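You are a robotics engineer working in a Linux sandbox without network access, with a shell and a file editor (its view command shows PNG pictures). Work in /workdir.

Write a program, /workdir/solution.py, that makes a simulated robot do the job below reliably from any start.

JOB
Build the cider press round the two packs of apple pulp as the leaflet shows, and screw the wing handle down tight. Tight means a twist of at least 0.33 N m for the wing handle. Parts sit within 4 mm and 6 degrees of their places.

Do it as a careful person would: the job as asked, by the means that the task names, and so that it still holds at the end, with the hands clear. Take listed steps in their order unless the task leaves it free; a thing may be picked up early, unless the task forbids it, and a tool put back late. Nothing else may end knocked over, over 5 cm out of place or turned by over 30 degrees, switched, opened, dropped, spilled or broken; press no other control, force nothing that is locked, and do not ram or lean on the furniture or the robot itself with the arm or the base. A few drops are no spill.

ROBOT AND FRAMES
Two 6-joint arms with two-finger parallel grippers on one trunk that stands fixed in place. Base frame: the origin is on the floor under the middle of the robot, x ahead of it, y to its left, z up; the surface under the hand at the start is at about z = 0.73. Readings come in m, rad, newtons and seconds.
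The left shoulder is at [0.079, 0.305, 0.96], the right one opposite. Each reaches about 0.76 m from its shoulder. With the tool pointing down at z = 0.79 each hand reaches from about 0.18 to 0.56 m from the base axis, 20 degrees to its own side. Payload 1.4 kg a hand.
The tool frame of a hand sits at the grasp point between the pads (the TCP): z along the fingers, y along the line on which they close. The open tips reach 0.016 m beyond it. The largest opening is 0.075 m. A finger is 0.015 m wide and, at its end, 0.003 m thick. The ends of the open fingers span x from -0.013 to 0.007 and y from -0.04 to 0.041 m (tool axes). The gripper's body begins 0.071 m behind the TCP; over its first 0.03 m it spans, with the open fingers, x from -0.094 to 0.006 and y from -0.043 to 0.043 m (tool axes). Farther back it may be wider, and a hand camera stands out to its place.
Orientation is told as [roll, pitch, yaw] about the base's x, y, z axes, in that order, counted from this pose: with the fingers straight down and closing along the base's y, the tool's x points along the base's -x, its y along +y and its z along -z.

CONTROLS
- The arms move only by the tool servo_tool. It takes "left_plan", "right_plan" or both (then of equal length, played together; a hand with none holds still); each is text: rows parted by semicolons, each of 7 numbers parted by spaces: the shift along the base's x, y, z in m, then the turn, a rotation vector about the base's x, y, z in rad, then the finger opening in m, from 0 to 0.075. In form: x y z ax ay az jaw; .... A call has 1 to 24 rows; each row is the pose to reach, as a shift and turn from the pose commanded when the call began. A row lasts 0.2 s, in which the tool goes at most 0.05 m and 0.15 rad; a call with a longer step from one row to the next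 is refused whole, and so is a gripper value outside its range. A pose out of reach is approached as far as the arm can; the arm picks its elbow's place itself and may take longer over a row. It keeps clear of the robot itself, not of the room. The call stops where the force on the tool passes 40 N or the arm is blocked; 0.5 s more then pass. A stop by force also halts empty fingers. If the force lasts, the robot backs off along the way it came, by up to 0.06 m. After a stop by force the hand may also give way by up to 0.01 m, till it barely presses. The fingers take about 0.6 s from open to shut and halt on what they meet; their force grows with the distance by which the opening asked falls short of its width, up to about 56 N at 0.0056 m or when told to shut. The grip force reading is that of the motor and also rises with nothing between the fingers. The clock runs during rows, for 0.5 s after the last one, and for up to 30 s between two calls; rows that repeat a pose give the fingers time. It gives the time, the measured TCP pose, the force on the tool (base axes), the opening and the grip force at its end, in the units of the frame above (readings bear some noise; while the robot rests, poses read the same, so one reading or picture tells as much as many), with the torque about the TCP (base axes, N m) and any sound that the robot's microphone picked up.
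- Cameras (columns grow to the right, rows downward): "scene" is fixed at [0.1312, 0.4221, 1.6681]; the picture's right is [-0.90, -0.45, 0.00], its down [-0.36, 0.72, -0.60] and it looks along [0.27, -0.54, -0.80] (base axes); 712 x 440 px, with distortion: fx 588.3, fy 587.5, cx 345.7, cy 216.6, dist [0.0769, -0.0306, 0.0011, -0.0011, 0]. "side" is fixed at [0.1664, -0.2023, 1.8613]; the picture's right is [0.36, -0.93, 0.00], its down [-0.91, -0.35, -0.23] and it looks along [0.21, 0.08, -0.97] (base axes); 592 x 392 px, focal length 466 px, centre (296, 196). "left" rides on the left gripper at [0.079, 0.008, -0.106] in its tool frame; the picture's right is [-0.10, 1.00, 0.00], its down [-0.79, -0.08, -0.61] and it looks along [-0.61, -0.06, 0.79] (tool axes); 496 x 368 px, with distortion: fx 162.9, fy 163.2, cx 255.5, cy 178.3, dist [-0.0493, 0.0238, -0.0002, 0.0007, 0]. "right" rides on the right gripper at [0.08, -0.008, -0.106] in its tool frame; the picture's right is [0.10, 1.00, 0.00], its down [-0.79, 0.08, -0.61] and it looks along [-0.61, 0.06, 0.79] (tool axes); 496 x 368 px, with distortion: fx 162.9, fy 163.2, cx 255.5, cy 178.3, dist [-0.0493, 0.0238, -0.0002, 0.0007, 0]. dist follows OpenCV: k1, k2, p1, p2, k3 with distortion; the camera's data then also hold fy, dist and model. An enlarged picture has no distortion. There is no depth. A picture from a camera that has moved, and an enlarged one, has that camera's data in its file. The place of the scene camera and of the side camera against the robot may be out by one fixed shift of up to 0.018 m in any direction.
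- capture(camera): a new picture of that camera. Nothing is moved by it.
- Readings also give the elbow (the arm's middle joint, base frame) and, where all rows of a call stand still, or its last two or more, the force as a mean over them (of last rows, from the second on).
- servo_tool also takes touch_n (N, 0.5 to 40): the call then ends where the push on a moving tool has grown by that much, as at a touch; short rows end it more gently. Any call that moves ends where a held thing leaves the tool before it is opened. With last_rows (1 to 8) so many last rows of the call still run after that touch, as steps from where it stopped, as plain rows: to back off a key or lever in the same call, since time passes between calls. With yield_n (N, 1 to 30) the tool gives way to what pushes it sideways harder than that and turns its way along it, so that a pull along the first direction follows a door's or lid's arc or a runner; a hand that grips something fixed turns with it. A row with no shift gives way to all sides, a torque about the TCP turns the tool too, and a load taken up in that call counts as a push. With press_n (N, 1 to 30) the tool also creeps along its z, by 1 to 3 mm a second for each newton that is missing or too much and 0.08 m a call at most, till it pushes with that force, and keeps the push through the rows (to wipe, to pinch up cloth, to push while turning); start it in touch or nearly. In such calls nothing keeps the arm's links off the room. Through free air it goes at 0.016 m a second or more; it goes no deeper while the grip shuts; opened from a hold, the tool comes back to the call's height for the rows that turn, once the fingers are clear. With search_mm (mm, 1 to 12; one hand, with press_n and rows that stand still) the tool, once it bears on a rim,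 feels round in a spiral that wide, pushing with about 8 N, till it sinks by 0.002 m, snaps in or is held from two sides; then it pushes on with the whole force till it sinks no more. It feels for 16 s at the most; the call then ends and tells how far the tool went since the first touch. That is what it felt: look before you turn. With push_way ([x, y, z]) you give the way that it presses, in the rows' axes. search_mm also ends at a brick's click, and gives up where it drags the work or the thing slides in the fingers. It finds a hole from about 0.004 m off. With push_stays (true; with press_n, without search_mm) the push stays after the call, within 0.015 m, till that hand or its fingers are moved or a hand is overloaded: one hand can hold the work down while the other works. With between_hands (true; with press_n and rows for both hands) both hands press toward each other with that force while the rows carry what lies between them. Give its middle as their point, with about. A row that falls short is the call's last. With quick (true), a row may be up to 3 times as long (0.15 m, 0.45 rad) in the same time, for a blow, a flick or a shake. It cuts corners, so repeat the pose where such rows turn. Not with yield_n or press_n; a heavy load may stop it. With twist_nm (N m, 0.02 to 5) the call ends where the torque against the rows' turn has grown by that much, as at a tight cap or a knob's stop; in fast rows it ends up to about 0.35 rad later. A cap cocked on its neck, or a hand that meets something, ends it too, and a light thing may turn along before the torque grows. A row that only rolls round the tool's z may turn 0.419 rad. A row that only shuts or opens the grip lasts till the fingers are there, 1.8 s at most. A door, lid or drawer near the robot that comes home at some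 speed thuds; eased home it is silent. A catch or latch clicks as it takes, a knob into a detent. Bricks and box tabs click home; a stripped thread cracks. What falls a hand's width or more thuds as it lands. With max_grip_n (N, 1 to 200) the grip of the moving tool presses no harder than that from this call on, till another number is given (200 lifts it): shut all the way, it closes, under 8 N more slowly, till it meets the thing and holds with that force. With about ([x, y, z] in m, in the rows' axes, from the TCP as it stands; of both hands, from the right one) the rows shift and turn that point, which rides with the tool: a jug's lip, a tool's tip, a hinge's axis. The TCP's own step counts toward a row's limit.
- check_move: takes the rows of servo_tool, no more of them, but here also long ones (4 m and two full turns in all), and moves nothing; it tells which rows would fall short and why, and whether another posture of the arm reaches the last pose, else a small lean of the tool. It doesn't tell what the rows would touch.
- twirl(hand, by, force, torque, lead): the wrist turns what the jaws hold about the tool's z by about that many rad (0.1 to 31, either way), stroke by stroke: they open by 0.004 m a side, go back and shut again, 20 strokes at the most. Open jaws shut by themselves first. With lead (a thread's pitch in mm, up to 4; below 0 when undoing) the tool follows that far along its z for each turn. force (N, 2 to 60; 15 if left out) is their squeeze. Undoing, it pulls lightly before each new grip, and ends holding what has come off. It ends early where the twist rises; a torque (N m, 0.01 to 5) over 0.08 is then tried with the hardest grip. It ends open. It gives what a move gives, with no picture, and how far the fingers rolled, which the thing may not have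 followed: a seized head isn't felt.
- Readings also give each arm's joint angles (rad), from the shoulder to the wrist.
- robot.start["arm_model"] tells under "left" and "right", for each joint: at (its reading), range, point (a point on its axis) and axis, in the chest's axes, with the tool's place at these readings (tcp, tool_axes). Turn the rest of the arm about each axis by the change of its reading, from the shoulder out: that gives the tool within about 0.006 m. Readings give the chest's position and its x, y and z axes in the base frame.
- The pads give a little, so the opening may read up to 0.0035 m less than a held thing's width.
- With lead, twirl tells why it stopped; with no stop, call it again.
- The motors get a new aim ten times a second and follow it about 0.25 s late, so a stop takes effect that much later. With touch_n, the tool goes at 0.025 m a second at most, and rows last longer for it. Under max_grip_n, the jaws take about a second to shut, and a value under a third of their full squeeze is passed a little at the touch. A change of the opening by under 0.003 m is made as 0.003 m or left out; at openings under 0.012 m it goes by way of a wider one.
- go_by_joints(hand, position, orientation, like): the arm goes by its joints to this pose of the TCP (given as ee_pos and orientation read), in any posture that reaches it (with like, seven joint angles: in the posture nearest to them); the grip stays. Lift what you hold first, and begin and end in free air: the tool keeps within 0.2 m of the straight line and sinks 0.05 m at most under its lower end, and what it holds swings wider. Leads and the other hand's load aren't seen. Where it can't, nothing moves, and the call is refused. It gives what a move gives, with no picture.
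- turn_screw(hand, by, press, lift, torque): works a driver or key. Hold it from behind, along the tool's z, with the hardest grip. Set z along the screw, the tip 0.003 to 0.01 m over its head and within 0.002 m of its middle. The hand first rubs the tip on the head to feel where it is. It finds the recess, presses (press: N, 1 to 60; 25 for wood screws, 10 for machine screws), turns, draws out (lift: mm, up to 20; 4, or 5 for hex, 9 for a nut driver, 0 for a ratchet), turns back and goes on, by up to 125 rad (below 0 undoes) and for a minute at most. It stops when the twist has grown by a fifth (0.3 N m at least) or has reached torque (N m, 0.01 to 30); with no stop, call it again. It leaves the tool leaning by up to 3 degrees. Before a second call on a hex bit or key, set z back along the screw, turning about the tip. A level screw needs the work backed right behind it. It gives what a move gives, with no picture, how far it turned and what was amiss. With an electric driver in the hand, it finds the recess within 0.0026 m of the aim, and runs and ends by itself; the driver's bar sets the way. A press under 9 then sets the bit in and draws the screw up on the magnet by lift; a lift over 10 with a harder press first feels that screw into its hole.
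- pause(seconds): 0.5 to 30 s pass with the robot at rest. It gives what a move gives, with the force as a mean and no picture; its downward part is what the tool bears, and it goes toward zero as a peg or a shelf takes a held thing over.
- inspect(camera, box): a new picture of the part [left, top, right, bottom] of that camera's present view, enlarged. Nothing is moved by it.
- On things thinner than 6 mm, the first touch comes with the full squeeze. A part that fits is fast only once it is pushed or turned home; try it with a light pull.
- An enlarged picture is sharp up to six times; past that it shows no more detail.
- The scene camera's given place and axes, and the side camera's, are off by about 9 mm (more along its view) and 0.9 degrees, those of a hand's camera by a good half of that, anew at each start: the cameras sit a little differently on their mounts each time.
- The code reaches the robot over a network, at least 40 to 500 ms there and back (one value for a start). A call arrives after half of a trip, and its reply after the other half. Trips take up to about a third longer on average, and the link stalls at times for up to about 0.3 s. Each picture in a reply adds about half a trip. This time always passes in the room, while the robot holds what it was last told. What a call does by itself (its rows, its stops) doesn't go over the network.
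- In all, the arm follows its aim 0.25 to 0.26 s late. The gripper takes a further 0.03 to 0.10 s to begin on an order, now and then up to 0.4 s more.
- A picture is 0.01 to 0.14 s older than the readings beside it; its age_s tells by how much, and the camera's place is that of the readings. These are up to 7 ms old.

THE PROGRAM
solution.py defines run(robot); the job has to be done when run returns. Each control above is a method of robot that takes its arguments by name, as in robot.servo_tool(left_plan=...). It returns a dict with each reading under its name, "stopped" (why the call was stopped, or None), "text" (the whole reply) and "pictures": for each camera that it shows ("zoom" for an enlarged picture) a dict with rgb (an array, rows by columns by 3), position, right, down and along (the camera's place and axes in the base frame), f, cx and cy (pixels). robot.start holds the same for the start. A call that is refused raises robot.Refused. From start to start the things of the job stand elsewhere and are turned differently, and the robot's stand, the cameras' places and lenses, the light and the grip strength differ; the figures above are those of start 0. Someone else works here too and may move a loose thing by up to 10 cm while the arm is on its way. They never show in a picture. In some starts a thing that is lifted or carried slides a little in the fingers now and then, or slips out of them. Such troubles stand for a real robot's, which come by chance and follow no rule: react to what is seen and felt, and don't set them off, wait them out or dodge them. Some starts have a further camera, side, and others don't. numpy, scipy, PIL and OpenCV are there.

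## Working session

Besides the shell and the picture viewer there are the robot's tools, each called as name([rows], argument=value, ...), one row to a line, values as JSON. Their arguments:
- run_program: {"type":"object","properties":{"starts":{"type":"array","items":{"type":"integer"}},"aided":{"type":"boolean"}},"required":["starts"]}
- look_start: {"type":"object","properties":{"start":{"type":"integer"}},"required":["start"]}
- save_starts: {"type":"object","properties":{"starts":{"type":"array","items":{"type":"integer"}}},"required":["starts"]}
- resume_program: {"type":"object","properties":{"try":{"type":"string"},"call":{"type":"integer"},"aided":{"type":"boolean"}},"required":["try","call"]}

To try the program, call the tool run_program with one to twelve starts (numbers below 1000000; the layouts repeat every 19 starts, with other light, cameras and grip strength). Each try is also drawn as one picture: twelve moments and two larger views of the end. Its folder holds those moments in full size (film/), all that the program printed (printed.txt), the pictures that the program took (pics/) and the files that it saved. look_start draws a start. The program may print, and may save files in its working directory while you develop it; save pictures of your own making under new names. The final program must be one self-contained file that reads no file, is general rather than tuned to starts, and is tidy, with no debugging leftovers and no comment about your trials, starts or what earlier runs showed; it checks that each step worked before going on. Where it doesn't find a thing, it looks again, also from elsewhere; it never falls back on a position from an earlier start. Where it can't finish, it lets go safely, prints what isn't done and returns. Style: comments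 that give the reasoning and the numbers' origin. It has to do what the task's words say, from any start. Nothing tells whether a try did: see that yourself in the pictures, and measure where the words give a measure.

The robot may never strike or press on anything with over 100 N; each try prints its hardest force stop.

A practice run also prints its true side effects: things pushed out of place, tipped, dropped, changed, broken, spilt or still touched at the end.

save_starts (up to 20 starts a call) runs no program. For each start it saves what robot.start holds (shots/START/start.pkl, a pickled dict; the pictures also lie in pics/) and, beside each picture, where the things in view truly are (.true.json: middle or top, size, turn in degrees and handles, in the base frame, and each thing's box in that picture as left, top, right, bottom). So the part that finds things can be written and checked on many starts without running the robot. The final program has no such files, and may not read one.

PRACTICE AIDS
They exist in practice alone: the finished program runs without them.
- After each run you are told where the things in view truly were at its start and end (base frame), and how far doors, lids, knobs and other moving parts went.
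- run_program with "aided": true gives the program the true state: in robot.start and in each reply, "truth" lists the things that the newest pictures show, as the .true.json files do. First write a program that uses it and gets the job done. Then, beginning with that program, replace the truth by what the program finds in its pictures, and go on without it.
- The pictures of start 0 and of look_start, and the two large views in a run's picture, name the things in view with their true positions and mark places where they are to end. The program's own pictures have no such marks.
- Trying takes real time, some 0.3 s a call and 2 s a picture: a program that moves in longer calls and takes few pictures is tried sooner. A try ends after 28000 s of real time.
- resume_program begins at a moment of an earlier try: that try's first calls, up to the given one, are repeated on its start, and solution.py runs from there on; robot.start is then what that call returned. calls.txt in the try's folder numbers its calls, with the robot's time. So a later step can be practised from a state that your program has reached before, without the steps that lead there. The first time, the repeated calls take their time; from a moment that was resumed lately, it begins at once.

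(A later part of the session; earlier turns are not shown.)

```bash
cd /workdir && cat src/l_plan.py
```

```text
# ------------------------------------------------------------------ planning
STRETCH = 0.25    # rad of reserve; with less, the arm is so nearly stretched that it pushes hard for a small error
# The parts that are of no use upside down, and which of their directions can point up on level ground, the best first.
LIES = {"hoop": [UP, -UP], "plate": [UP, (-0.84, 0, -0.54), (0.88, 0, -0.47), -UP], "wing": [UP, (1, 0, 0), (-1, 0, 0), -UP]}


class Seat:
    """Where a part belongs, as a pose in the pan's frame.

    `entry` is the height over that pose at which the part meets what guides it,
    and `drops` are the heights from which it may be let go.
    """

    def __init__(self, name, z, entry, drops, yaw=0.0, out=0.0):
        self.name, self.entry, self.drops = name, entry, drops
        self.local = pose(rz(yaw), rz(yaw) @ [out, 0, z])
        # It arrives over its place, and a little farther out if it has to stand beside something.
        self.aside = 0.012 * self.local[:3, 0] * (name in ("pack", "stave", "plate"))
        self.rise = 0.014 + (SPINDLE_TOP - z if name == "hoop" else entry)


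def leaflet_steps():
    """The seats of the leaflet's steps 2 to 8. Heights follow from stacking the parts on the pan's floor."""
    walls, hoop, plates = SLOT_TOP - PAN_FLOOR, PAN_FLOOR + STAVE[2] - HOOP_LIP, PAN_FLOOR + PACK_H
    block = plates + PLATE_H
    collar = block + BLOCK_H
    return [[Seat("pack", PAN_FLOOR, walls, [0.001, 0.005], a) for a in (0, math.pi)],
            [Seat("stave", PAN_FLOOR, walls, [0.001, 0.005, 0.009], (k + 0.5) * math.pi / 4, SLOT_R) for k in range(8)],
            [Seat("hoop", hoop, HOOP_LIP, [0.001, 0.005])],
            [Seat("plate", plates, hoop + HOOP_H - plates, [0.001, 0.004, 0.007, 0.012], a) for a in (0, math.pi)],
            [Seat("block", block, SPINDLE_TOP - block, [0.001, 0.008, 0.016])],
            [Seat("collar", collar, SPINDLE_TOP - collar, [0.001, 0.008, 0.016])],
            [Seat("wing", SPINDLE_TOP - 0.005, 0.005, [0.0])]]


def tightness(gaps):
    """The cost of passing that close to something; the hands are known to about a millimetre."""
    return np.where(gaps > 0.001, 2 * (1 - gaps / 0.008) ** 2, np.inf)


class Station:
    """A place where a part is taken or left, and what each arm's grips cost there.

    The part has the pose `local` in `base` (None: the base frame), or any of its
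    `turns` from there. It comes and goes by way of the shift `lift`, and may be
    let go from the heights `drops`; at the height `entry` it meets what guides it. At
    first only the arm's reach is reckoned with; `examine` then tells what the obstacles leave.
    """

    BACK = 0.05    # how far the open fingers draw back

    def __init__(self, thing, base, local, obstacles, lift, drops=(0.0,), tolls=0.0, turns=None, entry=0.0, seat=None):
        self.thing, self.base, self.local, self.entry, self.seat = thing, base, local, entry, seat
        self.obstacles, self.lift, self.drops = obstacles, lift, drops
        self.turns = thing.kind.turns if turns is None else turns
        self.tolls = np.broadcast_to(tolls, len(self.turns))
        self.tools, self.widths, self.usable = thing.kind.tools, thing.kind.widths, True
        self.tables, self.ways = {}, {}

    def as_held(self, arm):
        """The call of an arm that has the part in its fingers already; None if that grip won't do here."""
        station = copy.copy(self)
        station.tools, station.widths, station.usable = inv(self.thing.local)[None], np.array([arm.opening + 0.001]), True
        station.tables, station.ways = {}, {}
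        station.examine(arm)
        return Call(station, arm, 0) if np.isfinite(station.costs(arm)[0]) else None

    @property
    def T(self):
        return self.base.T @ self.local if self.base else self.local

    def table(self, arm):
        """The costs [turn, grip]."""
        if arm not in self.tables:
            tools = (self.T @ self.turns)[:, None] @ self.tools
            lowest = (tools[..., 2, :3] @ HAND_HULL.T).min(2) + tools[..., 2, 3] + self.drops[-1]
            some, reserve = self.usable & (tools[..., 2, 2] < 0.3) & (lowest > TABLE_Z + 0.004), np.zeros(lowest.shape)
            reserve[some] = np.minimum(arm.solve(tools[some])[1], arm.solve(shifted(tools[some], self.lift))[1])
            costs = 2 * np.maximum(1 - reserve / 0.35, 0) ** 2 + 20 * np.maximum(0.15 - reserve, 0) + self.tolls[:, None]
            self.tables[arm] = np.where(reserve > 0.05, costs, np.inf)
        return self.tables[arm]

    def costs(self, arm):
        # The obstacles are likely to add something.
        return self.table(arm).min(0) + 0.4 * (arm not in self.ways)

    def examine(self, arm):
        """Find for each grip the best opening, height of release and way off, and what they cost."""
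        table = self.table(arm)
        turn, grip = np.nonzero(np.isfinite(table))
        tools, widths = self.T @ self.turns[turn] @ self.tools[grip], self.widths[grip]

        def cost_of(rows, shifts, openings, part_stays=True):
            costs, parts = np.zeros(len(rows)), self.T @ self.turns[turn[rows]]
            for shift in shifts:
                q, reserve = arm.solve(shifted(tools[rows], shift))
                costs[reserve < 0.03] = np.inf
                if (left := np.isfinite(costs)).any():
                    gaps = arm.room(q[left], openings[left], self.obstacles, 0.008)
                    for shape, poses in hand_bodies(arm.tool_at(q[left]), openings[left]) * part_stays:
                        gaps = np.minimum(gaps, clearance(shape, poses, self.thing.shape, parts[left], 0.008))
                    costs[left] = np.maximum(costs[left], tightness(gaps))
            return costs

        best, drop, opening = np.full(len(grip), np.inf), np.zeros(len(grip)), widths.copy()
        rows = np.arange(len(grip))
        rows = rows[np.isfinite(cost_of(rows, [self.drops[-1] * UP], widths + 0.007))]
        for height, (spare, extra) in itertools.product(self.drops, ((0.022, 0), (0.013, 0.1), (0.007, 0.2))):
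            todo = rows[best[rows] > extra + 60 * height]
            wide = np.minimum(widths[todo] + spare, 0.075)
            costs = cost_of(todo, [height * UP], wide) + extra + 60 * height
            better = costs < best[todo]
            best[todo[better]], drop[todo[better]], opening[todo[better]] = costs[better], height, wide[better]
        best[rows] += 0.5 * cost_of(rows, [self.lift[2] * UP / 2, self.lift], widths[rows], False)
        # Open fingers come and go along themselves, or from above.
        passage, off = np.full(len(grip), np.inf), np.zeros((len(grip), 3))
        for extra, way in ((0, -self.BACK * tools[:, :3, 2]), (0.15, np.tile(0.045 * UP, (len(grip), 1)))):
            todo = np.nonzero(np.isfinite(best) & (passage > extra))[0]
            low = drop[todo, None] * UP
            costs = 0.5 * cost_of(todo, [low + s * way[todo] for s in (0.25, 0.55, 1)], opening[todo]) + extra
            better = todo[costs < passage[todo]]
            passage[todo], off[better] = np.minimum(costs, passage[todo]), way[better]
        table[turn, grip] += best + passage
        self.ways[arm] = {key: way for key, *way in zip(zip(turn, grip), drop, opening, off)}


def screwed(T, axis, angles):
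    """The pose or poses T, turned down the thread round the point `axis` by each of the angles."""
    return np.array([shifted(turned(np.eye(4), -a * UP, axis), -PITCH * a / (2 * math.pi) * UP) @ T for a in angles])


class Thread(Station):
    """A place of the wing handle on the spindle; a grip is the better the farther the arm can follow it round."""

    def table(self, arm):
        if arm not in self.tables:
            table, tools = super().table(arm), (self.T @ self.turns)[:, None] @ self.tools
            free = arm.solve(screwed(tools, self.T[:3, 3], np.arange(0, 91, 15) * DEG))[1] > STRETCH
            table += np.tensordot([3, 2, 1, 0.5, 0.4, 0.2, 0.2], 1 - np.cumprod(free, 0), 1)
        return self.tables[arm]


class Call:
    """An arm's call at a station with one of the part's grips."""

    def __init__(self, station, arm, grip):
        turn = station.table(arm)[:, grip].argmin()
        self.station, self.arm, self.turn = station, arm, station.turns[turn]
        self.grip, self.width, self.cost = station.tools[grip], station.widths[grip], station.costs(arm)[grip]
        self.drop, self.opening, self.off = station.ways[arm][turn, grip]

    @property
    def T(self):
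        """The part's pose."""
        return self.station.T @ self.turn

    def tool(self, shift):
        """The tool's pose with the part, as it is held, at `shift` from its place."""
        return shifted(self.T, shift) @ inv(self.station.thing.local)

    def height(self):
        return self.station.thing.middle[2] - apply(self.T, self.station.thing.shape.middle)[2]

    def postures(self):
        """The arm's postures at the station, lifted from it, and clear of it."""
        return self.arm.solve(shifted(self.T @ self.grip, [np.zeros(3), self.station.lift, self.off, self.off + 0.05 * UP]))[0]


def lift_of(cell, thing, T):
    """The shift that frees a part at the pose T: from the ground, from a groove or slot, or from the spindle."""
    place = apply(inv(cell.pan.T), T[:3, 3])
    if thing.name in ("hoop", "block", "collar", "wing") and norm(place[:2]) < 0.05:
        return UP * max(0.025, SPINDLE_TOP + 0.014 - place[2])
    return UP * (0.04 if thing.name == "stave" else 0.025)


def fallen(thing):
    return tilt_of(thing.T) > 35 * DEG


def lie_of(thing):
    """The direction of a part that would point up if it leaned on nothing."""
    ups = np.array(LIES.get(thing.name, [*np.eye(3), *-np.eye(3)]))
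    return ups[np.argmax(ups @ thing.T[2, :3])]


def way_out(cell, thing):
    """The shift that frees a part where it is: straight up, unless something lies over it."""
    ways = np.array([lift_of(cell, thing, thing.T)] + [rz(a * DEG) @ [0.06, 0, z] for z in (0.04, 0.012) for a in range(0, 360, 20)])
    poses = shifted(thing.T, ways[:, None] * np.linspace(0.15, 1, 7)[:, None]).reshape(-1, 4, 4)
    gaps = room([(thing.shape, poses)], cell.obstacles(skip=[thing]), 0.005).reshape(len(ways), -1)
    return ways[0 if gaps[0].min() > -0.002 else np.argmax(3 * gaps.min(1) + gaps[:, -1])]


def source(cell, thing, toll=0.0):
    """The station at which a thing now is; of one that has fallen over, either end may come out on top."""
    turns, lift = (thing.kind.alike, way_out(cell, thing)) if fallen(thing) else (None, lift_of(cell, thing, thing.T))
    return Station(thing, thing, np.eye(4), cell.obstacles(skip=[thing]), lift, tolls=toll, turns=turns)


def goal(cell, thing, seat, obstacles, leeway=False):
    lift = seat.rise * UP + cell.pan.T[:3, :3] @ seat.aside
    sort, turns, tolls = Station, None, 0.0
    if seat.name == "wing":
        sort, turns = Thread, cell.kinds["collar"].turns
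    if seat.name == "pack" and leeway:
        # The play round a pack allows a small turn and lean, which bring the wrist 2 cm nearer.
        leans = [(0, 0), (0, 3.5), (0, -3.5), (2, 3.5), (2, -3.5)]
        turns = np.array([turned(np.eye(4), [0, -lean * DEG, yaw * DEG], [0.025, 0, 0.06]) for lean, yaw in leans])
        tolls = [0, 1, 1, 1.5, 1.5]
    return sort(thing, cell.pan, seat.local, obstacles, lift, seat.drops, tolls, turns, seat.entry, seat)


def level_places(cell, kind, up, span):
    """Poses, each with its base, in which a part rests wholly on a board, or on the table between the boards."""
    shape, rest, places = kind.shape, resting(kind.shape, up), []
    corners = np.vstack([apply(board.T, board.shape.corners)[:, :2] for board in cell.boards()])
    spots = level_grid((cell.front(), corners[:, 1].min()), corners.max(0), 0.015).reshape(-1, 2)
    for yaw in np.arange(0, span, 30):
        T = shifted(pose(rz(yaw * DEG)) @ rest, np.c_[spots, np.full(len(spots), TABLE_Z)])
        feet = apply(T, shape.points[apply(rest, shape.points)[:, 2] < 0.004])
        beyond = [(np.abs(apply(inv(board.T), feet))[..., :2] - board.shape.high[:2]).max(2) for board in cell.boards()]
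        places.append((cell.pan, T[(np.min(beyond, (0, 2)) > 0.01) & (feet[..., 0].min(1) > cell.front() + 0.025)]))
        for board, out in zip(cell.boards(), beyond):
            # The wide hoop stands firmly even with a part of it over the edge.
            on = shifted(T[out.max(1) < (0.03 if kind.name == "hoop" else -0.003)], (board.T[2, 3] + BOARD - TABLE_Z) * UP)
            places.append((board, on[clearance(shape, shifted(on, 0.012 * UP), board.shape, board.T, 0.01) >= 0.01]))
    return places


def rests(cell, thing, obstacles, up=None, drops=(0.001,), toll=1.2):
    """Stations at which a part may be left on level ground with its direction `up` upward, or else upright as it came."""
    grooved, up = up is None and thing.name == "stave", UP if up is None else up
    turns = thing.kind.alike[up @ thing.kind.alike[:, :3, :3] @ up > 0.999 * up @ up]
    if grooved:
        rack = cell.rack()
        places = [(rack, shifted(rack.T, [rack.T[:3, :3] @ [x, y, BOARD] for y in (-0.055, -0.02, 0.02, 0.055)])) for x in GROOVES]
    else:
        places = level_places(cell, thing.kind, up, 360 / len(turns))
    ground = [t.shape for t in cell.boards()] + [cell.fixtures[0][0]]
    stations, loose = [], [(shape, T) for shape, T in obstacles if shape not in ground]
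    for base, poses in places:
        gaps = room([(thing.shape, poses)], loose, 0.03) if len(poses) else np.zeros(0)
        # The roomiest ones, some way apart.
        while len(gaps) and gaps.max() > 0.01:
            T = poses[gaps.argmax()]
            lift = lift_of(cell, thing, T)
            stations.append(Station(thing, base, inv(base.T) @ T, obstacles, lift, drops, toll, turns, RAIL_H * grooved))
            gaps[np.linalg.norm(poses[:, :3, 3] - T[:3, 3], axis=1) < (0.02 if grooved else 0.06)] = 0
    return stations


def cheapest(arms, starts, between, ends, stops):
    """The cheapest way from one of `starts` to one of `ends`, by up to `stops` of the stations `between`.

    Returns its cost and its legs (station, station, arm, grip).
    """
    grips = starts[0].thing.kind.costs
    reached, best = [(0.0, [], station) for station in starts], (np.inf, [])
    for _ in range(stops + 1):
        onward = {}
        for arm in arms:
            leaving = np.array([cost + station.costs(arm) for cost, _, station in reached])
            first, held = leaving.argmin(0), leaving.min(0) + grips
            for station in between + ends:
                costs = held + station.costs(arm)
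                grip = costs.argmin()
                if costs[grip] < onward.get(station, (np.inf,))[0]:
                    _, legs, before = reached[first[grip]]
                    onward[station] = costs[grip], legs + [(before, station, arm, grip)]
        best = min([best] + [onward[end] for end in ends if end in onward], key=lambda way: way[0])
        if not (reached := [(*onward[station], station) for station in between if station in onward]):
            break
    return best


def surest(arms, starts, between, ends, stops):
    """The same, by examined stations only; the most promising ones are examined first, and the rest written off in the end."""
    for _ in range(120):
        cost, legs = cheapest(arms, starts, between, ends, stops)
        if not (unsure := [(station, arm) for *stations, arm, _ in legs for station in stations if arm not in station.ways]):
            return cost, legs
        station, arm = min(unsure, key=lambda one: one[0] in between)
        station.examine(arm)
    for station, arm in itertools.product(starts + between + ends, arms):
        if arm not in station.ways:
            station.table(arm)[:] = np.inf
    return cheapest(arms, starts, between, ends, stops)


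def best_way(cell, things, seat):
    """The cost and the legs of the best way to bring one of the things to a seat."""
    arms, best = list(cell.arms.values()), (np.inf, [])
    # Unless it is settled which of them goes, each stays in the way.
    obstacles = cell.obstacles(skip=things * (len(things) == 1))
    # The nearest ones had better go first, so that the others needn't be carried over them.
    distances = np.array([norm(thing.middle - cell.pan.T[:3, 3]) for thing in things])
    starts = [source(cell, thing, toll) for thing, toll in zip(things, 6 * (distances - distances.min()))]
    for stops in (0, 2):
        ends = [goal(cell, things[0], seat, obstacles, leeway=stops > 0)]
        between = rests(cell, things[0], obstacles) if stops else []
        if stops and len(things) == 1 and fallen(things[0]):
            # It may first have to be laid down again, turned another way.
            between += rests(cell, things[0], obstacles, lie_of(things[0]), (0.002, 0.007))
            if things[0].name == "stave":
                # The wrist can't always roll far enough for a groove; on its end alone a stave falls if it leans by 4 degrees.
                between += rests(cell, things[0], obstacles, UP, (0.0,), 3.0)
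        best = min(surest(arms, starts, between, ends, stops), best, key=lambda way: way[0])
        # Setting down costs more than this.
        if best[0] < 3.5:
            break
    return best


class Tumble(Station):
    """A place where a part is let go aslant, to fall into the pose of `rest`: no wrist can turn it over all the way."""

    BACK = 0.1    # it may come to lean on a finger

    def __init__(self, rest, tilts, usable):
        turns = (tilts[:, None] @ rest.turns).reshape(-1, 4, 4)
        tolls = np.repeat([norm(gap(np.eye(4), T)[1]) for T in tilts], len(rest.turns))
        super().__init__(rest.thing, rest.base, rest.local, rest.obstacles, rest.lift, (0.002,), tolls, turns)
        self.usable = usable


def tilts(shape, up):
    """The poses, in its own frame, of a part at rest that is tipped about its rim to 12 degrees short of falling over."""
    rest, poses = resting(shape, up), []
    for way, angle in itertools.product(np.arange(0, 360, 30) * DEG, np.arange(16, 70, 8) * DEG):
        T = pose(rot(angle * rz(way)[:, 1])) @ rest
        foot = shape.points[apply(T, shape.points)[:, 2].argmin()]
        ahead, _, over = (apply(T, shape.points.mean(0)) - apply(T, foot)) @ rz(way)
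        if apply(rest, foot)[2] < 0.002 and math.atan2(-ahead, over) > 12 * DEG:
            poses.append(inv(rest) @ shifted(T, apply(rest, foot) * [1, 1, 0] - apply(T, foot)))
    return np.array(poses)


def tumbles(cell, thing, obstacles, usable):
    """For each better lie of a part that has fallen over, the stations from which it would fall into that."""
    for up in np.array(LIES.get(thing.name, [])):
        if usable.any() and up[2] > thing.T[2, 2] + 0.2:
            tipped = tilts(thing.shape, up)
            yield [Tumble(rest, tipped, usable) for rest in rests(cell, thing, obstacles, up)]


def best_tumble(cell, thing):
    """The cost and the leg of the best way to get a part that has fallen over into a better lie."""
    arms, start = list(cell.arms.values()), source(cell, thing)
    for arm in arms:
        start.examine(arm)
    for ends in tumbles(cell, thing, start.obstacles, np.isfinite(np.min([start.costs(arm) for arm in arms], 0))):
        if (way := surest(arms, [start], [], ends, 0))[1]:
            return way
    return np.inf, []


def plan(cell, things, seat, begun):
    """The next leg, as two calls, on the way of one of the things to a seat; None if there is none.

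    What lies in the seat has to go first. What is `begun` or has been dropped goes first if it can; else the others make room for it.
    """
    entering = shifted(cell.pan.T @ seat.local, np.outer([0, seat.rise], UP))
    things = [t for t in things if clearance(t.shape, entering, t.shape, t.T, 0.001).min() < 0] or things
    things = [t for t in things if not on_flat_side(t)]
    urgent = [t for t in things if t is begun or (t.name == "stave" and fallen(t))]
    others = [t for t in things if t not in urgent]
    rounds = ([[t] for t in urgent], [others] * (len(others) > 1), [[t] for t in others])
    rounds = [(best_way(cell, group, seat) for group in groups) for groups in rounds]
    for ways in (*rounds, (best_tumble(cell, t) for t in things if fallen(t))):
        _, legs = min(ways, key=lambda way: way[0], default=(0, []))
        if legs:
            first, second, arm, grip = legs[0]
            second.thing = first.thing
            return Call(first, arm, grip), Call(second, arm, grip)
    return None


def stave_order(cell, seats):
    """The last stave must go where there is room between all the others, and so on backward."""
    stave = next(t for t in cell.things if t.name == "stave" and not t.fitted)
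    order, left = [], list(seats)
    while left:
        costs = []
        for seat in left:
            others = [(stave.shape, cell.pan.T @ other.local) for other in left if other is not seat]
            station = goal(cell, stave, seat, cell.obstacles() + others)
            for arm in cell.arms.values():
                station.examine(arm)
            costs.append(min((station.costs(arm) + stave.kind.costs).min() for arm in cell.arms.values()))
        easy = [left[k] for k in np.argsort(costs) if costs[k] <= min(costs) + 0.5]
        order, left = easy[::-1] + order, [seat for seat in left if seat not in easy]
    return order
```

```bash
cd /workdir && cat src/g_arm.py src/z_job.py
```

```text
# ---------------------------------------------------------------------- arms
class Trouble(Exception):
    """A step did not go as planned."""


def room(bodies, obstacles, cap=0.012):
    """For each pose of the moving bodies, the least gap to the obstacles, up to `cap`."""
    boxes = np.array([apply(T, shape.corners) for shape, T in obstacles])
    # The robot itself stops an arm that comes within about 15 mm of the other.
    berths = np.array([0.015 * (shape in MARGINS) for shape, _ in obstacles])
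    gaps = np.full(len(bodies[0][1]), cap)
    for shape, poses in bodies:
        extra, box = MARGINS.get(shape, 0.0) + berths, apply(poses, shape.corners)
        lows, highs = boxes.min(1) - cap - extra[:, None], boxes.max(1) + cap + extra[:, None]
        near = ((box.min(1)[:, None] < highs) & (box.max(1)[:, None] > lows)).all(2)
        for k in np.nonzero(near.any(0))[0]:
            rows = np.nonzero(near[:, k] & (gaps > 0))[0]
            if len(rows):
                gaps[rows] = np.minimum(gaps[rows], clearance(shape, poses[rows], *obstacles[k], cap + extra[k]) - extra[k])
    return gaps


class Arm:
    """One arm: where its tool truly is, and moves to true poses.

    The true joint angles are the read ones plus fixed offsets (the task gives 2
    to 6 degrees at the tool) plus a sag in proportion to the weight's lever about
    each joint; the swivel, which no weight bears on, lags by its backlash instead.
    The whole arm also stands a little shifted and tilted. What is left
    is play, a twist of the tool that fades as it moves. The read angles in turn
    trail the aim as springs do, and by their friction.
    """

    PLAY = spread6(0.9, 0.17)
    GIVE = 1 / np.array([80, 80, 80, 11, 10, 10])    # rad per N m, from how far the joints trail under a known weight
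    FRICTION = np.array([2, 5.5, 3.3, 2.5, 3.1, 2.4]) / 1000    # rad, half of what a joint's lag changes by as it turns back
    HAND_WEIGHT, HAND_CENTRE, BACKLASH = 9.0, np.array([-0.028, 0, -0.1]), 0.002

    def __init__(self, robot, belief, hand):
        self.robot, self.belief, self.hand = robot, belief, hand
        # Offsets, sags, play and stand; means and spreads are from fitting this model to pictures of the pan.
        self.errors = np.r_[np.zeros(6), self.BACKLASH, 0.03, 0.01, 0.05, 0.11, 0.1, np.zeros(12)]
        offsets, sags = [0.012, 0.015, 0.015, 0.065, 0.04, 0.04], [0.0006, 0.015, 0.025, 0.04, 0.04, 0.07]
        self.trim, self.swivel = np.zeros(6), 0.0
        self.slot = belief.enrol(self, np.r_[offsets, sags, self.PLAY, spread6(4, [0.3, 0.7, 0.05])])
        self.foot = pose(None, [SWIVEL_X, SIDE[hand] * SWIVEL_Y, SHOULDER_Z])
        self.reading = self.held = None
        self.load = 0.0, np.zeros(3)    # the weight that the tool bears, and its centre
        self.read(robot.start)
        self.aim, self.jaw = self.reading, 0.075
        # At the start the TCP is only millimetres off its reading, so the shift all but cancels the offsets there.
        mix = np.eye(24)
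        mix[18:21, :6] = -(adjoint(pose(None, -self.T[:3, 3])) @ joint_twists(hand, self.q))[:3]
        belief.cov[self.slot, self.slot] = mix @ belief.cov[self.slot, self.slot] @ mix.T

    def read(self, reply, aims=()):
        self.posture = list(reply[self.hand + "_joint angles"])
        self.angles = joints_of(self.hand, self.posture)
        turn = Rotation.from_euler("xyz", reply[self.hand + "_orientation"]).as_matrix()
        # The pose and the joint angles are read with separate noise, so their mean is better than either.
        reading = blend(pose(turn @ TOOL_DOWN, reply[self.hand + "_ee_pos"]), fk(self.hand, self.angles), 0.4)
        self.opening, self.force = reply[self.hand + "_finger_gap"], np.array(reply[self.hand + "_wrist_force"])
        if self.reading is not None:
            shift, turn = gap(self.reading, reading)
            keep = math.exp(-norm(shift) / 0.08 - norm(turn) / 0.4 - 0.06 * (norm(shift) > 0.00025))
            play, cov = slice(self.slot.start + 12, self.slot.start + 18), self.belief.cov
            self.errors[12:18] *= keep
            cov[play] *= keep
            cov[:, play] *= keep
            cov[play, play] += np.diag(self.PLAY ** 2) * (1 - keep ** 2)
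        self.reading = reading
        self.swing(ik(self.hand, np.array([*aims, reading]))[0][:, 0])
        self.levers = self.levers_at(self.angles)
        self.residue = inv(fk(self.hand, self.angles)) @ reading
        self.correct(0)

    def swing(self, angles):
        """Follow the swivel's outer side through the motor's angles; it only moves once the backlash is taken up."""
        for angle in [*angles[np.abs(angles - angles[-1]) > 0.015], angles[-1]]:
            self.swivel = np.clip(self.swivel, angle - self.BACKLASH, angle + self.BACKLASH)
        self.slack = (self.swivel - angles[-1]) / self.BACKLASH

    def torques(self, q, force, point, twist=np.zeros(3)):
        """The joint torques with which `point` (tool frame) exerts a force and a twist (base axes)."""
        return joint_twists(self.hand, q).T @ np.r_[force, np.cross(apply(fk(self.hand, q), point), force) + twist]

    def levers_at(self, q):
        weight, centre = self.load
        levers = self.torques(q, -UP, self.HAND_CENTRE) + self.torques(q, -UP * weight / self.HAND_WEIGHT, centre)
        return np.r_[self.slack, levers[1:]]

    def correct(self, errors):
        self.errors = self.errors + errors
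        self.q = self.angles + self.errors[:6] + self.errors[6:12] * self.levers
        self.stand = nudged(self.foot, self.errors[18:]) @ inv(self.foot)
        self.T = nudged(self.tool_at(self.q) @ self.residue, self.errors[12:18])

    def jacobian(self):
        J, twists = np.zeros((6, len(self.belief.cov))), adjoint(self.stand) @ joint_twists(self.hand, self.q)
        J[:, self.slot] = np.c_[twists, twists * self.levers, adjoint(self.T), adjoint(self.stand @ self.foot)]
        return J

    def tool_at(self, q):
        return self.stand @ fk(self.hand, q)

    def solve(self, T):
        """The true joint angles for true tool poses, and their reserve."""
        return ik(self.hand, inv(self.stand) @ T, self.q - self.angles)

    def bodies(self, q=None, opening=None, tool=None):
        """Shapes and poses of the fingers, palm, camera and limbs, now or at other joint angles."""
        frames = self.stand @ links(self.hand, self.q if q is None else q)
        if tool is None:
            tool = self.T if q is None else frames[..., 6, :, :]
        return (hand_bodies(tool, self.opening if opening is None else opening)
                + [(shape, frames[..., joint, :, :]) for joint, shape in LIMBS])

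    def room(self, q, opening, obstacles, cap, load=None):
        """For each posture, the least gap to the obstacles and to the arm's own root; `load` is a shape and its grip."""
        bodies = self.bodies(q, np.broadcast_to(opening, len(q)))
        carried = [(load[0], bodies[2][1] @ load[1])] if load else []
        gaps = room(bodies + carried, obstacles, cap)
        for shape, poses in bodies[:4] + carried:
            for own in ((SHOULDER, self.stand @ links(self.hand, q)[:, 0]), bodies[4]):
                gaps = np.minimum(gaps, clearance(shape, poses, *own, cap))
        return gaps

    def command(self, q):
        """The joint aims that, but for friction, hold the load at the true angles q."""
        read = q - self.errors[:6] - self.errors[6:12] * self.levers_at(q - (self.q - self.angles))
        return read + self.GIVE * self.torques(q, UP * self.load[0], self.load[1])

    def aim_for(self, T, force=np.zeros(3), point=np.zeros(3), twist=np.zeros(3)):
        """The aim that has the tool at the true pose T, pushing with `force` at `point` and twisting."""
        q = self.solve(T)[0]
        return fk(self.hand, self.command(q) + self.trim + self.GIVE * self.torques(q, force, point, twist))

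    def retrim(self):
        """In free air, put down to friction whatever the tool now trails its aim."""
        self.trim = np.clip(ik(self.hand, self.aim)[0] - self.command(self.solve(self.T)[0]), -0.04, 0.04)

    def stale_trim(self):
        """The share of the trim that the last move's friction left, and that goes once the joints turn again."""
        return 0.65 * np.clip(self.trim, -2 * self.FRICTION, 2 * self.FRICTION)

    def run(self, aims):
        """Command a row for each of `aims`; returns why it stopped, or None."""
        for k in range(0, len(aims), 24):
            rows = [np.r_[np.concatenate(gap(self.aim, T)), self.jaw] for T in aims[k:k + 24]]
            plan = "; ".join(" ".join(f"{value:.5f}" for value in row) for row in rows)
            reply = self.robot.servo_tool(**{self.hand + "_plan": plan})
            self.read(reply, [] if reply["stopped"] else aims[k:k + 24])
            stopped = reply["stopped"] or ("out of reach" if f"{self.hand} hand out of reach" in reply["text"] else None)
            if stopped:
                self.anchor()
                return stopped
            self.aim = aims[k:k + 24][-1]
        return None

    def anchor(self):
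        """Command the pose that the tool has: rows count from the commanded pose, which a stop leaves unknown."""
        self.aim, self.trim = self.reading, np.zeros(6)
        turn = Rotation.from_matrix(self.aim[:3, :3] @ TOOL_DOWN.T).as_euler("xyz")
        with contextlib.suppress(self.robot.Refused):
            self.read(self.robot.go_by_joints(hand=self.hand, position=self.aim[:3, 3].tolist(),
                                              orientation=turn.tolist(), like=self.posture))

    def paced(self, aims, pace):
        """Rows from the present aim through `aims`, of at most `pace` m and 4 rad a metre of it, easing in and out."""
        aims = [self.aim, *aims]
        steps = [max(norm(d) / pace, norm(w) / min(0.14, 4 * pace + 0.02), 1e-6)
                 for d, w in map(gap, aims, aims[1:])]
        marks = np.r_[0, np.cumsum(steps)]
        n = math.ceil(marks[-1] + (1.0 if marks[-1] > 1 else 0))
        speed = np.ones(n)
        speed[[0, -1]] = 0.5 if n > 2 else 1
        rows = []
        for mark in np.cumsum(speed) / speed.sum() * marks[-1]:
            k = min(np.searchsorted(marks, mark) - 1, len(steps) - 1)
            rows.append(blend(aims[k], aims[k + 1], (mark - marks[k]) / steps[k]))
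        return rows

    def move(self, aims, pace):
        # The wrist still creeps for some tenths of a second, which would spoil the next picture.
        stopped = self.run(self.paced(aims, pace) + [aims[-1]] * 2)
        if stopped:
            raise Trouble(f"the {self.hand} arm was stopped: {stopped}")

    def follow(self, path, haste):
        """Go through true joint angles in free air; the less the haste, the less it cuts corners."""
        self.trim = np.zeros(6)
        self.move([fk(self.hand, self.command(q)) for q in path], haste * (0.03 if self.held else 0.042))

    def line(self, T, pace=0.015):
        """Go straight to the true pose T."""
        shift, turn = gap(self.T, T)
        n, steps = 1 + int(norm(shift) / 0.03 + norm(turn) / 0.2), self.solve(T)[0] - self.q
        # A joint that turns lags the way it now goes.
        self.trim += (1 - np.exp(-np.abs(steps) / 0.01)) * (self.FRICTION * np.sign(steps) - self.stale_trim())
        self.move([self.aim_for(blend(self.T, T, (k + 1) / n)) for k in range(n)], pace)

    def settle(self, T, within=0.0012, point=np.zeros(3)):
        """Go straight to T in free air, and on till `point` (tool frame) is `within` of its place."""
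        # The joints stick and slip, so after four tries it makes do with less.
        for enough in [within] * 4 + [max(within, 0.002)] * 2 + [0.004]:
            self.retrim()
            if norm(apply(self.T, point) - apply(T, point)) < enough and norm(gap(self.T, T)[1]) < 8 * enough:
                break
            self.line(T)
        if norm(apply(self.T, point) - apply(T, point)) > 0.005:
            raise Trouble(f"something holds the {self.hand} hand back")

    def fingers(self, opening):
        self.jaw = min(0.075, max(0.0, opening))
        self.run([self.aim] * 2)

    def release(self):
        """Count the hand as empty."""
        if self.held:
            self.held.attach(None)
        self.held, self.load = None, (0.0, np.zeros(3))




# ------------------------------------------------------------------- the job
def stand_clear(worker):
    """Set down whatever a hand still holds, and take both hands away from the press."""
    cell = worker.cell
    for arm in cell.arms.values():
        with contextlib.suppress(Trouble, cell.robot.Refused):
            if arm.held and worker.holds(arm):
                worker.set_down(arm)
            arm.release()
            if cell.pan:
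                park(cell, arm, patch(cell.pan.T[:3, 3], 0.1, 0.1, 0.2))


def run(robot):
    cell = Cell(robot)
    worker = Worker(cell, Scout(cell))
    steps = leaflet_steps()
    try:
        worker.scout.set_out()
        while steps:
            seats = stave_order(cell, steps[0]) if steps[0][0].name == "stave" else steps[0]
            for seat in seats:
                part = worker.fill(seat)
            if part.name == "wing":
                Handle(worker, part).screw_down()
            del steps[0]
        print("The press is built and the wing handle is tight.")
    except Exception as trouble:
        # Whatever has gone wrong, the hands must still be emptied and taken away.
        print(f"Stopped: {trouble}. The leaflet's steps that are not done: " + ", ".join(seats[0].name for seats in steps))
    if worker.doubtful:
        print("Seen a little beyond 4 mm or 6 degrees from its place: " + ", ".join(worker.doubtful))
    stand_clear(worker)
```

```bash
cd /workdir && python3 /tmp/tr1.py 060_start99 060_start102 060_start100 | cut -c1-150
```

```text
== 060_start99
86 PLAN pack 0 left w37 z84: [0.38 0.41] e37 o22 d0 c0.1 > [0.56 0.06] e37 o22 d1 c0.2 SEAT  1s
112 PLAN pack 0 left w37 z84: [0.37 0.42] e36 o22 d0 c0.3 > [0.56 0.06] e37 o22 d1 c0.2 SEAT  1s
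139       true pack +1 [ 1.8 -0.2  5. ] yaw -1 tilt 1 servo_tool
140       true pack +1 [ 2.7 -1.3  4. ] yaw -1 tilt 1 servo_tool
141       true pack +1 [ 0.8 -0.   0. ] yaw -1 tilt 1 servo_tool
142       true pack +1 [ 0.7 -1.   1. ] yaw -1 tilt 1 servo_tool
143       true pack +1 [-0.2  0.1  0. ] yaw -1 tilt 0 servo_tool
146 SEATED pack [-0.4  0.4  0. ] [-0.43  0.32 -0.27] t 265.5
253 PLAN pack 180 left w37 z84: [ 0.38 -0.04] e37 o22 d0 c0.4 > [0.51 0.06] e37 o12 d5 c0.9 SEAT  5s
283       true pack -1 [ 2.8 -3.3 11. ] yaw +0 tilt 1 servo_tool
285       true pack -1 [-1.8  0.3  9. ] yaw +0 tilt 1 servo_tool
286       true pack -1 [-1.8  0.3  6. ] yaw +0 tilt 1 servo_tool
287       true pack -1 [-0.  -1.9  0. ] yaw +0 tilt 1 servo_tool
288       true pack -1 [-0.1 -2.9  0. ] yaw +0 tilt 0 servo_tool
292 NOT SEATED pack [ 0.5 -3.2 -0.2] [ 0.22 -0.35  0.28] t 487.8
292 PLAN pack 180 left w37 z84: [0.51 0.06] e37 o12 d0 c0.8 > [0.51 0.06] e37 o12 d5 c0.9 SEAT  2s
304       true pack -1 [-1.1 -2.8  0. ] yaw +0 tilt 1 servo_tool
322       true pack -1 [ 2.  -2.2  9. ] yaw +0 tilt 1 servo_tool
323       true pack -1 [ 0.2  0.  11. ] yaw +0 tilt 1 servo_tool
324       true pack -1 [-1.6  1.3 10. ] yaw +0 tilt 1 servo_tool
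325       true pack -1 [ 2.  -2.2  5. ] yaw +0 tilt 1 servo_tool
326       true pack -1 [0.2 0.  7. ] yaw +0 tilt 1 servo_tool
327       true pack -1 [ 1.  -2.1  1. ] yaw +0 tilt 1 servo_tool
328       true pack -1 [ 0.9 -3.1  0. ] yaw +0 tilt 0 servo_tool
332 NOT SEATED pack [ 1.2 -3.8 -0.2] [-0.03 -0.2   0.37] t 531.8
332 PLAN pack 180 left w37 z84: [0.51 0.06] e37 o12 d0 c0.5 > [0.51 0.06] e37 o12 d5 c0.9 SEAT  2s
363       true pack -1 [-0.8  0.2 11. ] yaw +0 tilt 1 servo_tool
364       true pack -1 [ 2.  -2.2  7. ] yaw +0 tilt 1 servo_tool
365       true pack -1 [0.2 0.  9. ] yaw +0 tilt 1 servo_tool
366       true pack -1 [ 2.  -2.2  3. ] yaw +0 tilt 1 servo_tool
367       true pack -1 [ 3.  -2.3  0. ] yaw -1 tilt 0 servo_tool
371 NOT SEATED pack [ 3.5 -3.5 -0.1] [-0.16 -0.01 -0.48] t 575.1
371 PLAN pack 180 left w37 z84: [0.5  0.06] e37 o12 d0 c0.4 > [0.51 0.06] e37 o12 d5 c0.9 SEAT  2s
380       true pack -1 [ 3.1 -1.3  0. ] yaw +0 tilt 0 servo_tool
398       true pack -1 [-1.8  0.3 10. ] yaw +0 tilt 1 servo_tool
399       true pack -1 [-1.8  0.3  6. ] yaw +0 tilt 1 servo_tool
400       true pack -1 [ 1.1 -1.1  1. ] yaw +0 tilt 1 servo_tool
401       true pack -1 [ 1.  -2.1  0. ] yaw +0 tilt 0 servo_tool
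405 SEATED pack [ 1.4 -2.5 -0.3] [ 0.13 -0.33  0.24] t 612.8
770 PLAN plate 0 right w59 z39: [ 0.44 -0.19] e43 o15 d0 c0.2 > [0.56 0.04] e45 o15 d7 c0.5 SEAT  2s
770 SEATED hoop [1.5 0.5 0.4] [-0.24 -0.27  0.27] t 1162.5
800       true plate +1 [ 0.4 -0.2 10. ] yaw +0 tilt 2 servo_tool
801       true plate +1 [ 0.4 -0.2  7. ] yaw +0 tilt 2 servo_tool
802       true plate +1 [-0.7 -1.   3. ] yaw +0 tilt 1 servo_tool
803       true plate +1 [-0.7 -1.   0. ] yaw +0 tilt 0 servo_tool
806 PLAN plate 180 right w15 z33: [ 0.45 -0.28] e67 o22 d0 c0.0 > [0.51 0.01] e67 o22 d12 c1.4 SEAT  3s
806 SEATED plate [-0.9 -0.1 -0.8] [0.41 0.7  0.35] t 1212.2
834       true plate -1 [-0.1  0.9 11. ] yaw +0 tilt 0 servo_tool
835       true plate -1 [-0.9  2.   8. ] yaw +0 tilt 1 servo_tool
836       true plate -1 [-0.8  3.   0. ] yaw +0 tilt 0 servo_tool
839 SEATED plate [-0.1  2.1 -0.7] [0.02 0.29 0.24] t 1257.7
875 SEATED block [ 0.1  0.1 -1. ] [-0.74  0.29  0.12] t 1305.5
912 SEATED collar [-0.3 -0.5 -0.6] [-0.11 -0.35 -0.18] t 1356.7
948 SEATED wing [-0.3 -0.5  0. ] [ 0.17 -0.18  1.21] t 1422.3
1015 WING push left [ 0.46 -0.26 -0.85] [-0.79 -0.55 -0.26] point [-13.3   4.4   7.4] dir [0.1 1. ]
1029       true plate +1 [ 0.3 -1.1  0. ] yaw +0 tilt 0 servo_tool
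1030       true plate +1 [ 0.2 -2.1  0. ] yaw +0 tilt 0 servo_tool
== 060_start102
54 PLAN pack 0 left w38 z84: [0.35 0.5 ] e83 o22 d0 c0.5 > [0.5  0.16] e82 o22 d1 c0.6 SEAT  2s
77       true pack +1 [-1.7  4.3  3. ] yaw -1 tilt 0 servo_tool
78       true pack +1 [0.2 3.1 3. ] yaw -1 tilt 1 servo_tool
79       true pack +1 [1. 2. 2.] yaw -1 tilt 1 servo_tool
80       true pack +1 [0.2 3.1 0. ] yaw -1 tilt 1 servo_tool
84 SEATED pack [-0.2  2.5 -0.1] [0.34 0.45 0.07] t 161.1
121 PLAN pack 180 left w37 z84: [0.35 0.02] e89 o22 d0 c0.0 > [0.45 0.11] e89 o12 d5 c0.7 SEAT  5s
142       true pack -1 [-1.6  1.3  8. ] yaw +0 tilt 0 servo_tool
143       true pack -1 [-0.6  1.1  4. ] yaw +0 tilt 1 servo_tool
144       true pack -1 [-1.6  1.3  0. ] yaw +0 tilt 1 servo_tool
148 SEATED pack [-0.7  0.5  0.1] [ 0.28 -0.29  0.85] t 282.5
446 PLAN plate 0 left w59 z33: [ 0.41 -0.08] e36 o15 d0 c0.0 > [0.5  0.14] e37 o15 d12 c0.7 SEAT  3s
446 SEATED hoop [-1.3  1.1  0.5] [ 0.19 -0.23 -0.22] t 773.8
471       true plate +1 [ 0.3 -1.1 11. ] yaw +0 tilt 0 servo_tool
472       true plate +1 [-1.6  0.1  8. ] yaw +0 tilt 0 servo_tool
473       true plate +1 [-1.6  0.1  0. ] yaw +0 tilt 0 servo_tool
477 SEATED plate [-1.3  1.1 -0.3] [-0.23 -0.01  0.  ] t 818.9
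503 PLAN plate 180 left w59 z33: [0.33 0.06] e67 o15 d0 c0.0 > [0.45 0.14] e67 o15 d1 c0.5 SEAT  4s
529       true plate -1 [-1.1  1.   5. ] yaw +0 tilt 1 servo_tool
530       true plate -1 [-1.1  1.   1. ] yaw +0 tilt 1 servo_tool
532       true plate -1 [-1.1  1.   0. ] yaw +0 tilt 0 servo_tool
535 SEATED plate [-0.3  0.3 -0.6] [0.22 0.1  0.04] t 928.4
597 SEATED block [ 0.3 -0.3 -0.4] [-0.28  0.05  0.09] t 1026.4
657 SEATED collar [-0.5  0.1 -0. ] [-0.39 -0.11 -0.1 ] t 1137.5
689 SEATED wing [ 0.  -0.2 -0.7] [ 0.45 -0.36 15.54] t 1199.3
745 WING push left [ 0.77 -0.29 -0.56] [-0.63 -0.3  -0.72] point [ 6.7  6.2 -7.8] dir [-0.21  0.98]
753       true pack +1 [0.1 2.1 0. ] yaw -1 tilt 0 servo_tool
761       true plate +1 [-0.6 -0.   0. ] yaw -1 tilt 0 servo_tool
762       true pack +1 [1. 2. 0.] yaw -1 tilt 0 servo_tool
763       true plate -1 [-1.2  0.   0. ] yaw -1 tilt 0 servo_tool
== 060_start100
54 PLAN pack 0 left w37 z84: [0.38 0.22] e74 o22 d0 c0.0 > [0.5  0.02] e74 o22 d1 c0.3 SEAT  2s
83       true pack +1 [ 1.1  1.7 11. ] yaw +0 tilt 1 servo_tool
84       true pack +1 [2.2 0.9 4. ] yaw +0 tilt 1 servo_tool
85       true pack +1 [1.1 1.7 1. ] yaw +0 tilt 1 servo_tool
87       true pack +1 [2.  1.9 0. ] yaw +0 tilt 0 servo_tool
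90 PLAN pack 180 left w37 z84: [0.41 0.38] e89 o22 d0 c1.5 > [0.45 0.03] e89 o12 d5 c2.1 SEAT  16s
90 SEATED pack [0.7 0.3 0. ] [-0.33  0.4   0.1 ] t 174.8
116       true pack -1 [-1.6 -0.  10. ] yaw +0 tilt 1 servo_tool
117       true pack -1 [-1.6 -0.   7. ] yaw +0 tilt 1 servo_tool
118       true pack -1 [ 1.  -2.5  1. ] yaw +0 tilt 1 servo_tool
119       true pack -1 [ 0.2 -3.7  0. ] yaw +0 tilt 0 servo_tool
122 SEATED pack [ 0.8 -2.8  0.2] [ 0.35 -0.48 -0.14] t 233.9
428 PLAN plate 0 right w59 z33: [ 0.43 -0.23] e35 o15 d0 c0.0 > [ 0.49 -0.01] e37 o15 d12 c0.7 SEAT  2s
428 SEATED hoop [ 0.4 -0.3  0.2] [-0.15 -0.12  0.55] t 726.6
456       true plate +1 [-1.1  0.5  8. ] yaw +1 tilt 0 servo_tool
457       true plate +1 [-1.1  0.5  0. ] yaw +1 tilt 0 servo_tool
460 PLAN plate 180 right w15 z33: [ 0.43 -0.32] e45 o22 d0 c0.2 > [ 0.44 -0.02] e45 o12 d4 c0.6 SEAT  2s
460 SEATED plate [-1.8 -0.9 -0.1] [0.34 0.14 0.17] t 771.2
484       true plate -1 [-1.8 -0.8  8. ] yaw +1 tilt 2 servo_tool
485       true plate -1 [-1.8 -0.8  5. ] yaw +1 tilt 2 servo_tool
486       true plate -1 [-0.   0.6  1. ] yaw +1 tilt 2 servo_tool
487       true plate -1 [-0.   0.6  0. ] yaw +1 tilt 0 servo_tool
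490 SEATED plate [ 0.8  0.6 -0.8] [0.41 0.25 0.53] t 820.9
522 SEATED block [ 0.4  0.1 -0.9] [-0.32  0.3  -0.  ] t 868.7
550 SEATED collar [-0.2  0.3 -0.5] [ 0.64 -0.08 -0.08] t 914.2
578       true pack +1 [1.1 1.7 0. ] yaw +1 tilt 0 servo_tool
591 SEATED wing [ 0.1 -0.1  0. ] [  0.45  -0.34 -18.01] t 997.7
638       true pack -1 [ 0.  -2.8  0. ] yaw +0 tilt 0 servo_tool
639       true plate +1 [-0.9 -0.5  0. ] yaw +1 tilt 0 servo_tool
646 WING push left [ 0.43 -0.31 -0.85] [-0.9  -0.21 -0.37] point [6.1 5.2 0.6] dir [-0.81  0.58]
```

```bash
cd /workdir && cat /tmp/o4.py; grep -n "WEIGHTS" src/*.py | head; sed -n 1,200p exp/wbase.py | head -120
```

```text
import pickle,sys,numpy as np
np.set_printoptions(precision=1,suppress=True,linewidth=170)
f=open('runs/%s/rec.pkl'%sys.argv[1],'rb'); n=int(sys.argv[2])-1; lo,hi=map(int,sys.argv[3:5]); hand=sys.argv[5]
while True:
    try: name,k,r=pickle.load(f)
    except EOFError: break
    n+=1
    if lo<=n<=hi and name=='servo_tool' and hand+'_plan' in k:
        rows=k[hand+'_plan'].split(';'); last=np.array(rows[-1].split(),float)
        print(n,len(rows),last[:3]*1000,np.array(r[hand+'_ee_pos'])*1000,np.array(r[hand+'_wrist_force']),r['stopped'])
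src/e_parts.py:11:WEIGHTS = {"pack": 2.7, "stave": 0.4, "hoop": 1.8, "plate": 0.5, "block": 0.6, "collar": 1.1, "wing": 2.4}    # N
src/k_hunt.py:186:        for other in [t for t in cell.things if t.name in WEIGHTS and not t.fitted and not attempt]:
src/l_unstick.py:172:            choices.append((cost, Shove(*hand, ends[k], WEIGHTS[thing.name], 2.5 * drag, strains)))
src/m_work.py:78:        arm.held, arm.load = thing, (WEIGHTS[thing.name], apply(thing.local, thing.shape.middle))
def desc(c):
    T=c.T@c.grip; return '%s e%d o%d d%d c%.1f'%(np.round(T[:2,3],2),math.asin(min(1,-T[2,2]))/DEG,(c.opening-c.width)*1000,c.drop*1000,c.cost)
def state(call,tag):
    th=call.station.thing; arm=call.arm; R=call.T[:3,:3]; foot=th.shape.middle*[1,1,0]
    log(tag,'off',mm((apply(th.T,foot)-apply(call.T,foot))@R),dg(gap(call.T,th.T)[1]@R),'F',arm.force,'aim-read',mm(gap(arm.reading,arm.aim)[0]),'gap',mm(arm.opening),'t',REC.last['time_s'])
def wrap_method(cls,name,before=None,after=None):
    f=getattr(cls,name)
    def g(self,*a,**k):
        if before: before(self,*a,**k)
        r=f(self,*a,**k)
        if after: after(r,self,*a,**k)
        return r
    setattr(cls,name,g)
_plan=plan
def plan(cell,things,seat,begun):
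    t=time.process_time(); r=_plan(cell,things,seat,begun)
    if not r: log('PLAN none',seat.name,[(np.round(t.middle,3),np.round(t.T[2,:3],2)) for t in things][:2]); return r
    a,b=r
    log('PLAN',seat.name,int(yaw_of(seat.local)/DEG),'%s w%d z%d: %s > %s %s'%(a.arm.hand,a.width*1000,1000*apply(a.grip,[0,0,.006])[2],desc(a),desc(b),'SEAT' if b.station.seat else 'REST'),'fallen'*fallen(a.station.thing),'%.0fs'%(time.process_time()-t)); return a,b
def _taken(r,w,call):
    arm=call.arm; log('taken gap',mm(arm.opening),'width',mm(call.width),'F',arm.force,'aim-read',mm(gap(arm.reading,arm.aim)[0]),'grip',REC.last[arm.hand+'_grasp_force'])
wrap_method(Worker,'take',after=_taken)
def _inhand(r,w,call,*a):
    d,t=gap(np.eye(4),call.arm.held.local@call.grip); log('in hand',mm(d),dg(t),'' if r is call else 'REVISED '+desc(r)); state(r,'  ')
wrap_method(Worker,'in_hand',after=_inhand)
wrap_method(Worker,'lower',before=lambda w,call,h,st: state(call,'lower from'),after=lambda r,w,call,h,st: state(call,'lower to %.0f %s'%(h*1000,r)+(' steer %s'%mm(st[:2]) if st.any() else '')))
def _seated(r,w,th,seat):
    P=w.cell.pan.T@seat.local; P=min([P@T for T in th.kind.turns],key=lambda T:norm(gap(T,th.T)[1]))
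    if norm(P[:3,3]-th.T[:3,3])<0.05: log('SEATED' if r<0.8 else 'NOT SEATED',th.name,mm((th.middle-apply(P,th.shape.middle))@P[:3,:3]),dg(gap(P,th.T)[1]@P[:3,:3]),'t',REC.last['time_s'])
    else: log('NOT SEATED, rests at',np.round(th.middle,3),'up',np.round(th.T[2,:3],2))
wrap_method(Worker,'misfit',after=_seated)
_ex=Scout.examine
def examine(self,*a):
    t=Cell.track; Cell.track=_track
    try: return _ex(self,*a)
    finally: Cell.track=t
Scout.examine=examine
def resume():
    import glob
    run,n=open('/workdir/resume.txt').read().split(); REC.n=int(n)
    return load(glob.glob('/workdir/runs/%s*/ck%s.pkl'%(run,n))[0])
def begin(robot):
    if robot.start['time_s']>0: return resume()
    c=Cell(robot); sc=Scout(c); sc.set_out(); return Worker(c,sc),leaflet_steps()
def checkpoint(w,steps): save('ck%d.pkl'%REC.n,(w,steps),w.cell); log('CHECKPOINT')

wrap_method(Worker,'recover',before=lambda w,arm,thing: log('TROUBLE',str(sys.exc_info()[1])[:90],'held',bool(arm.held),'gap',mm(arm.opening),'at',np.round(thing.middle,3),'t',REC.last['time_s']))
_where=Worker.whereabouts
def whereabouts(self,thing):
    was=thing.middle; r=_where(self,thing)
    if r is not thing or norm(r.middle-was)>0.006: log('TROUBLE over:','same' if r is thing else 'found anew','moved',mm(r.middle-was),'up',np.round(r.T[2,:3],2))
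    return r
Worker.whereabouts=whereabouts
_fa=find_again
def find_again(scout,thing,guesses=()):
    was=thing.middle; r=_fa(scout,thing,guesses); log('TROUBLE hunted',r.name,'moved',mm(r.middle-was),'to',np.round(r.middle,3),'up',np.round(r.T[2,:3],2),'t',REC.last['time_s']); return r
wrap_method(Hunt,'best',after=lambda r,h,sc,name,g,spot: log('TROUBLE  rating %.2f'%r[0],name,len(h.shots),np.round(apply(r[1],h.cell.kinds[name].shape.middle),3),np.round(r[1][2,:3],2)))
wrap_method(Worker,'push',before=lambda w,th,p: log('PLAN push TROUBLE',type(p).__name__,getattr(p,'press',None),getattr(p,'square',None),p.arm.hand,th.name,np.round(th.middle,3),np.round(th.T[2,:3],2),'tool',np.round(p.tools[0][:3,2],2),'by',mm((p.tools[-1]-p.tools[0])[:3,3]),'want',np.round(apply(p.end,th.shape.middle),3),dg(gap(th.T,p.end)[1])),after=lambda r,w,th,p: log('TROUBLE pushed to',np.round(r.middle,3),np.round(r.T[2,:3],2),'off',dg(gap(p.end,r.T)[1]),REC.last['time_s']))
_WATCH=[]
def _moved(r,arm,*a):
    if _WATCH:
        tip=apply(arm.T,Handle.TIP)-_WATCH[0].wing.T[:3,3]; a=math.atan2(tip[1],tip[0])
        log('wing push at %.0f r %.1f z %.1f'%(a/DEG,1000*norm(tip[:2]),1000*tip[2]),'F',np.round(arm.force@rz(a),1))
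wrap_method(Arm,'move',after=_moved)
for _n in ('crank','tighten'): wrap_method(Handle,_n,before=lambda h,*a:_WATCH.append(h),after=lambda r,h,*a:_WATCH.clear())
wrap_method(Handle,'choose_push',after=lambda r,h: log('WING push',r[0].hand,np.round(r[1][:3,2],2),np.round(r[1][:3,0],2),'point',mm(r[2]),'dir',np.round(-r[3][:2,1],2)))
def _located(r,h):
    L=inv(h.cell.pan.T)@h.wing.T; log('WING at',mm(L[:3,3]),'yaw %.0f tilt %.1f gap %.1f'%(yaw_of(h.wing.T)/DEG,tilt_of(L)/DEG,1000*h.gap()),'pan',mm(h.cell.pan.T[:2,3]),dg(yaw_of(h.cell.pan.T)))
wrap_method(Handle,'locate',after=_located)
wrap_method(Handle,'choose_round',after=lambda r,h,z: log('WING round',r[0].hand,dg(r[1:3])))
wrap_method(Handle,'crank',after=lambda r,h,*a: log('WING cranked, stopped',r,'expect yaw %.0f'%(yaw_of(h.wing.T)/DEG)))
wrap_method(Handle,'tighten',after=lambda r,h: log('WING tight',r))
wrap_method(Worker,'start_thread',after=lambda r,w,call: log('WING started',mm((inv(w.cell.pan.T)@call.arm.held.T)[:3,3]),'stroke',dg(gap(call.arm.held.T,call.T)[1][2])))
```

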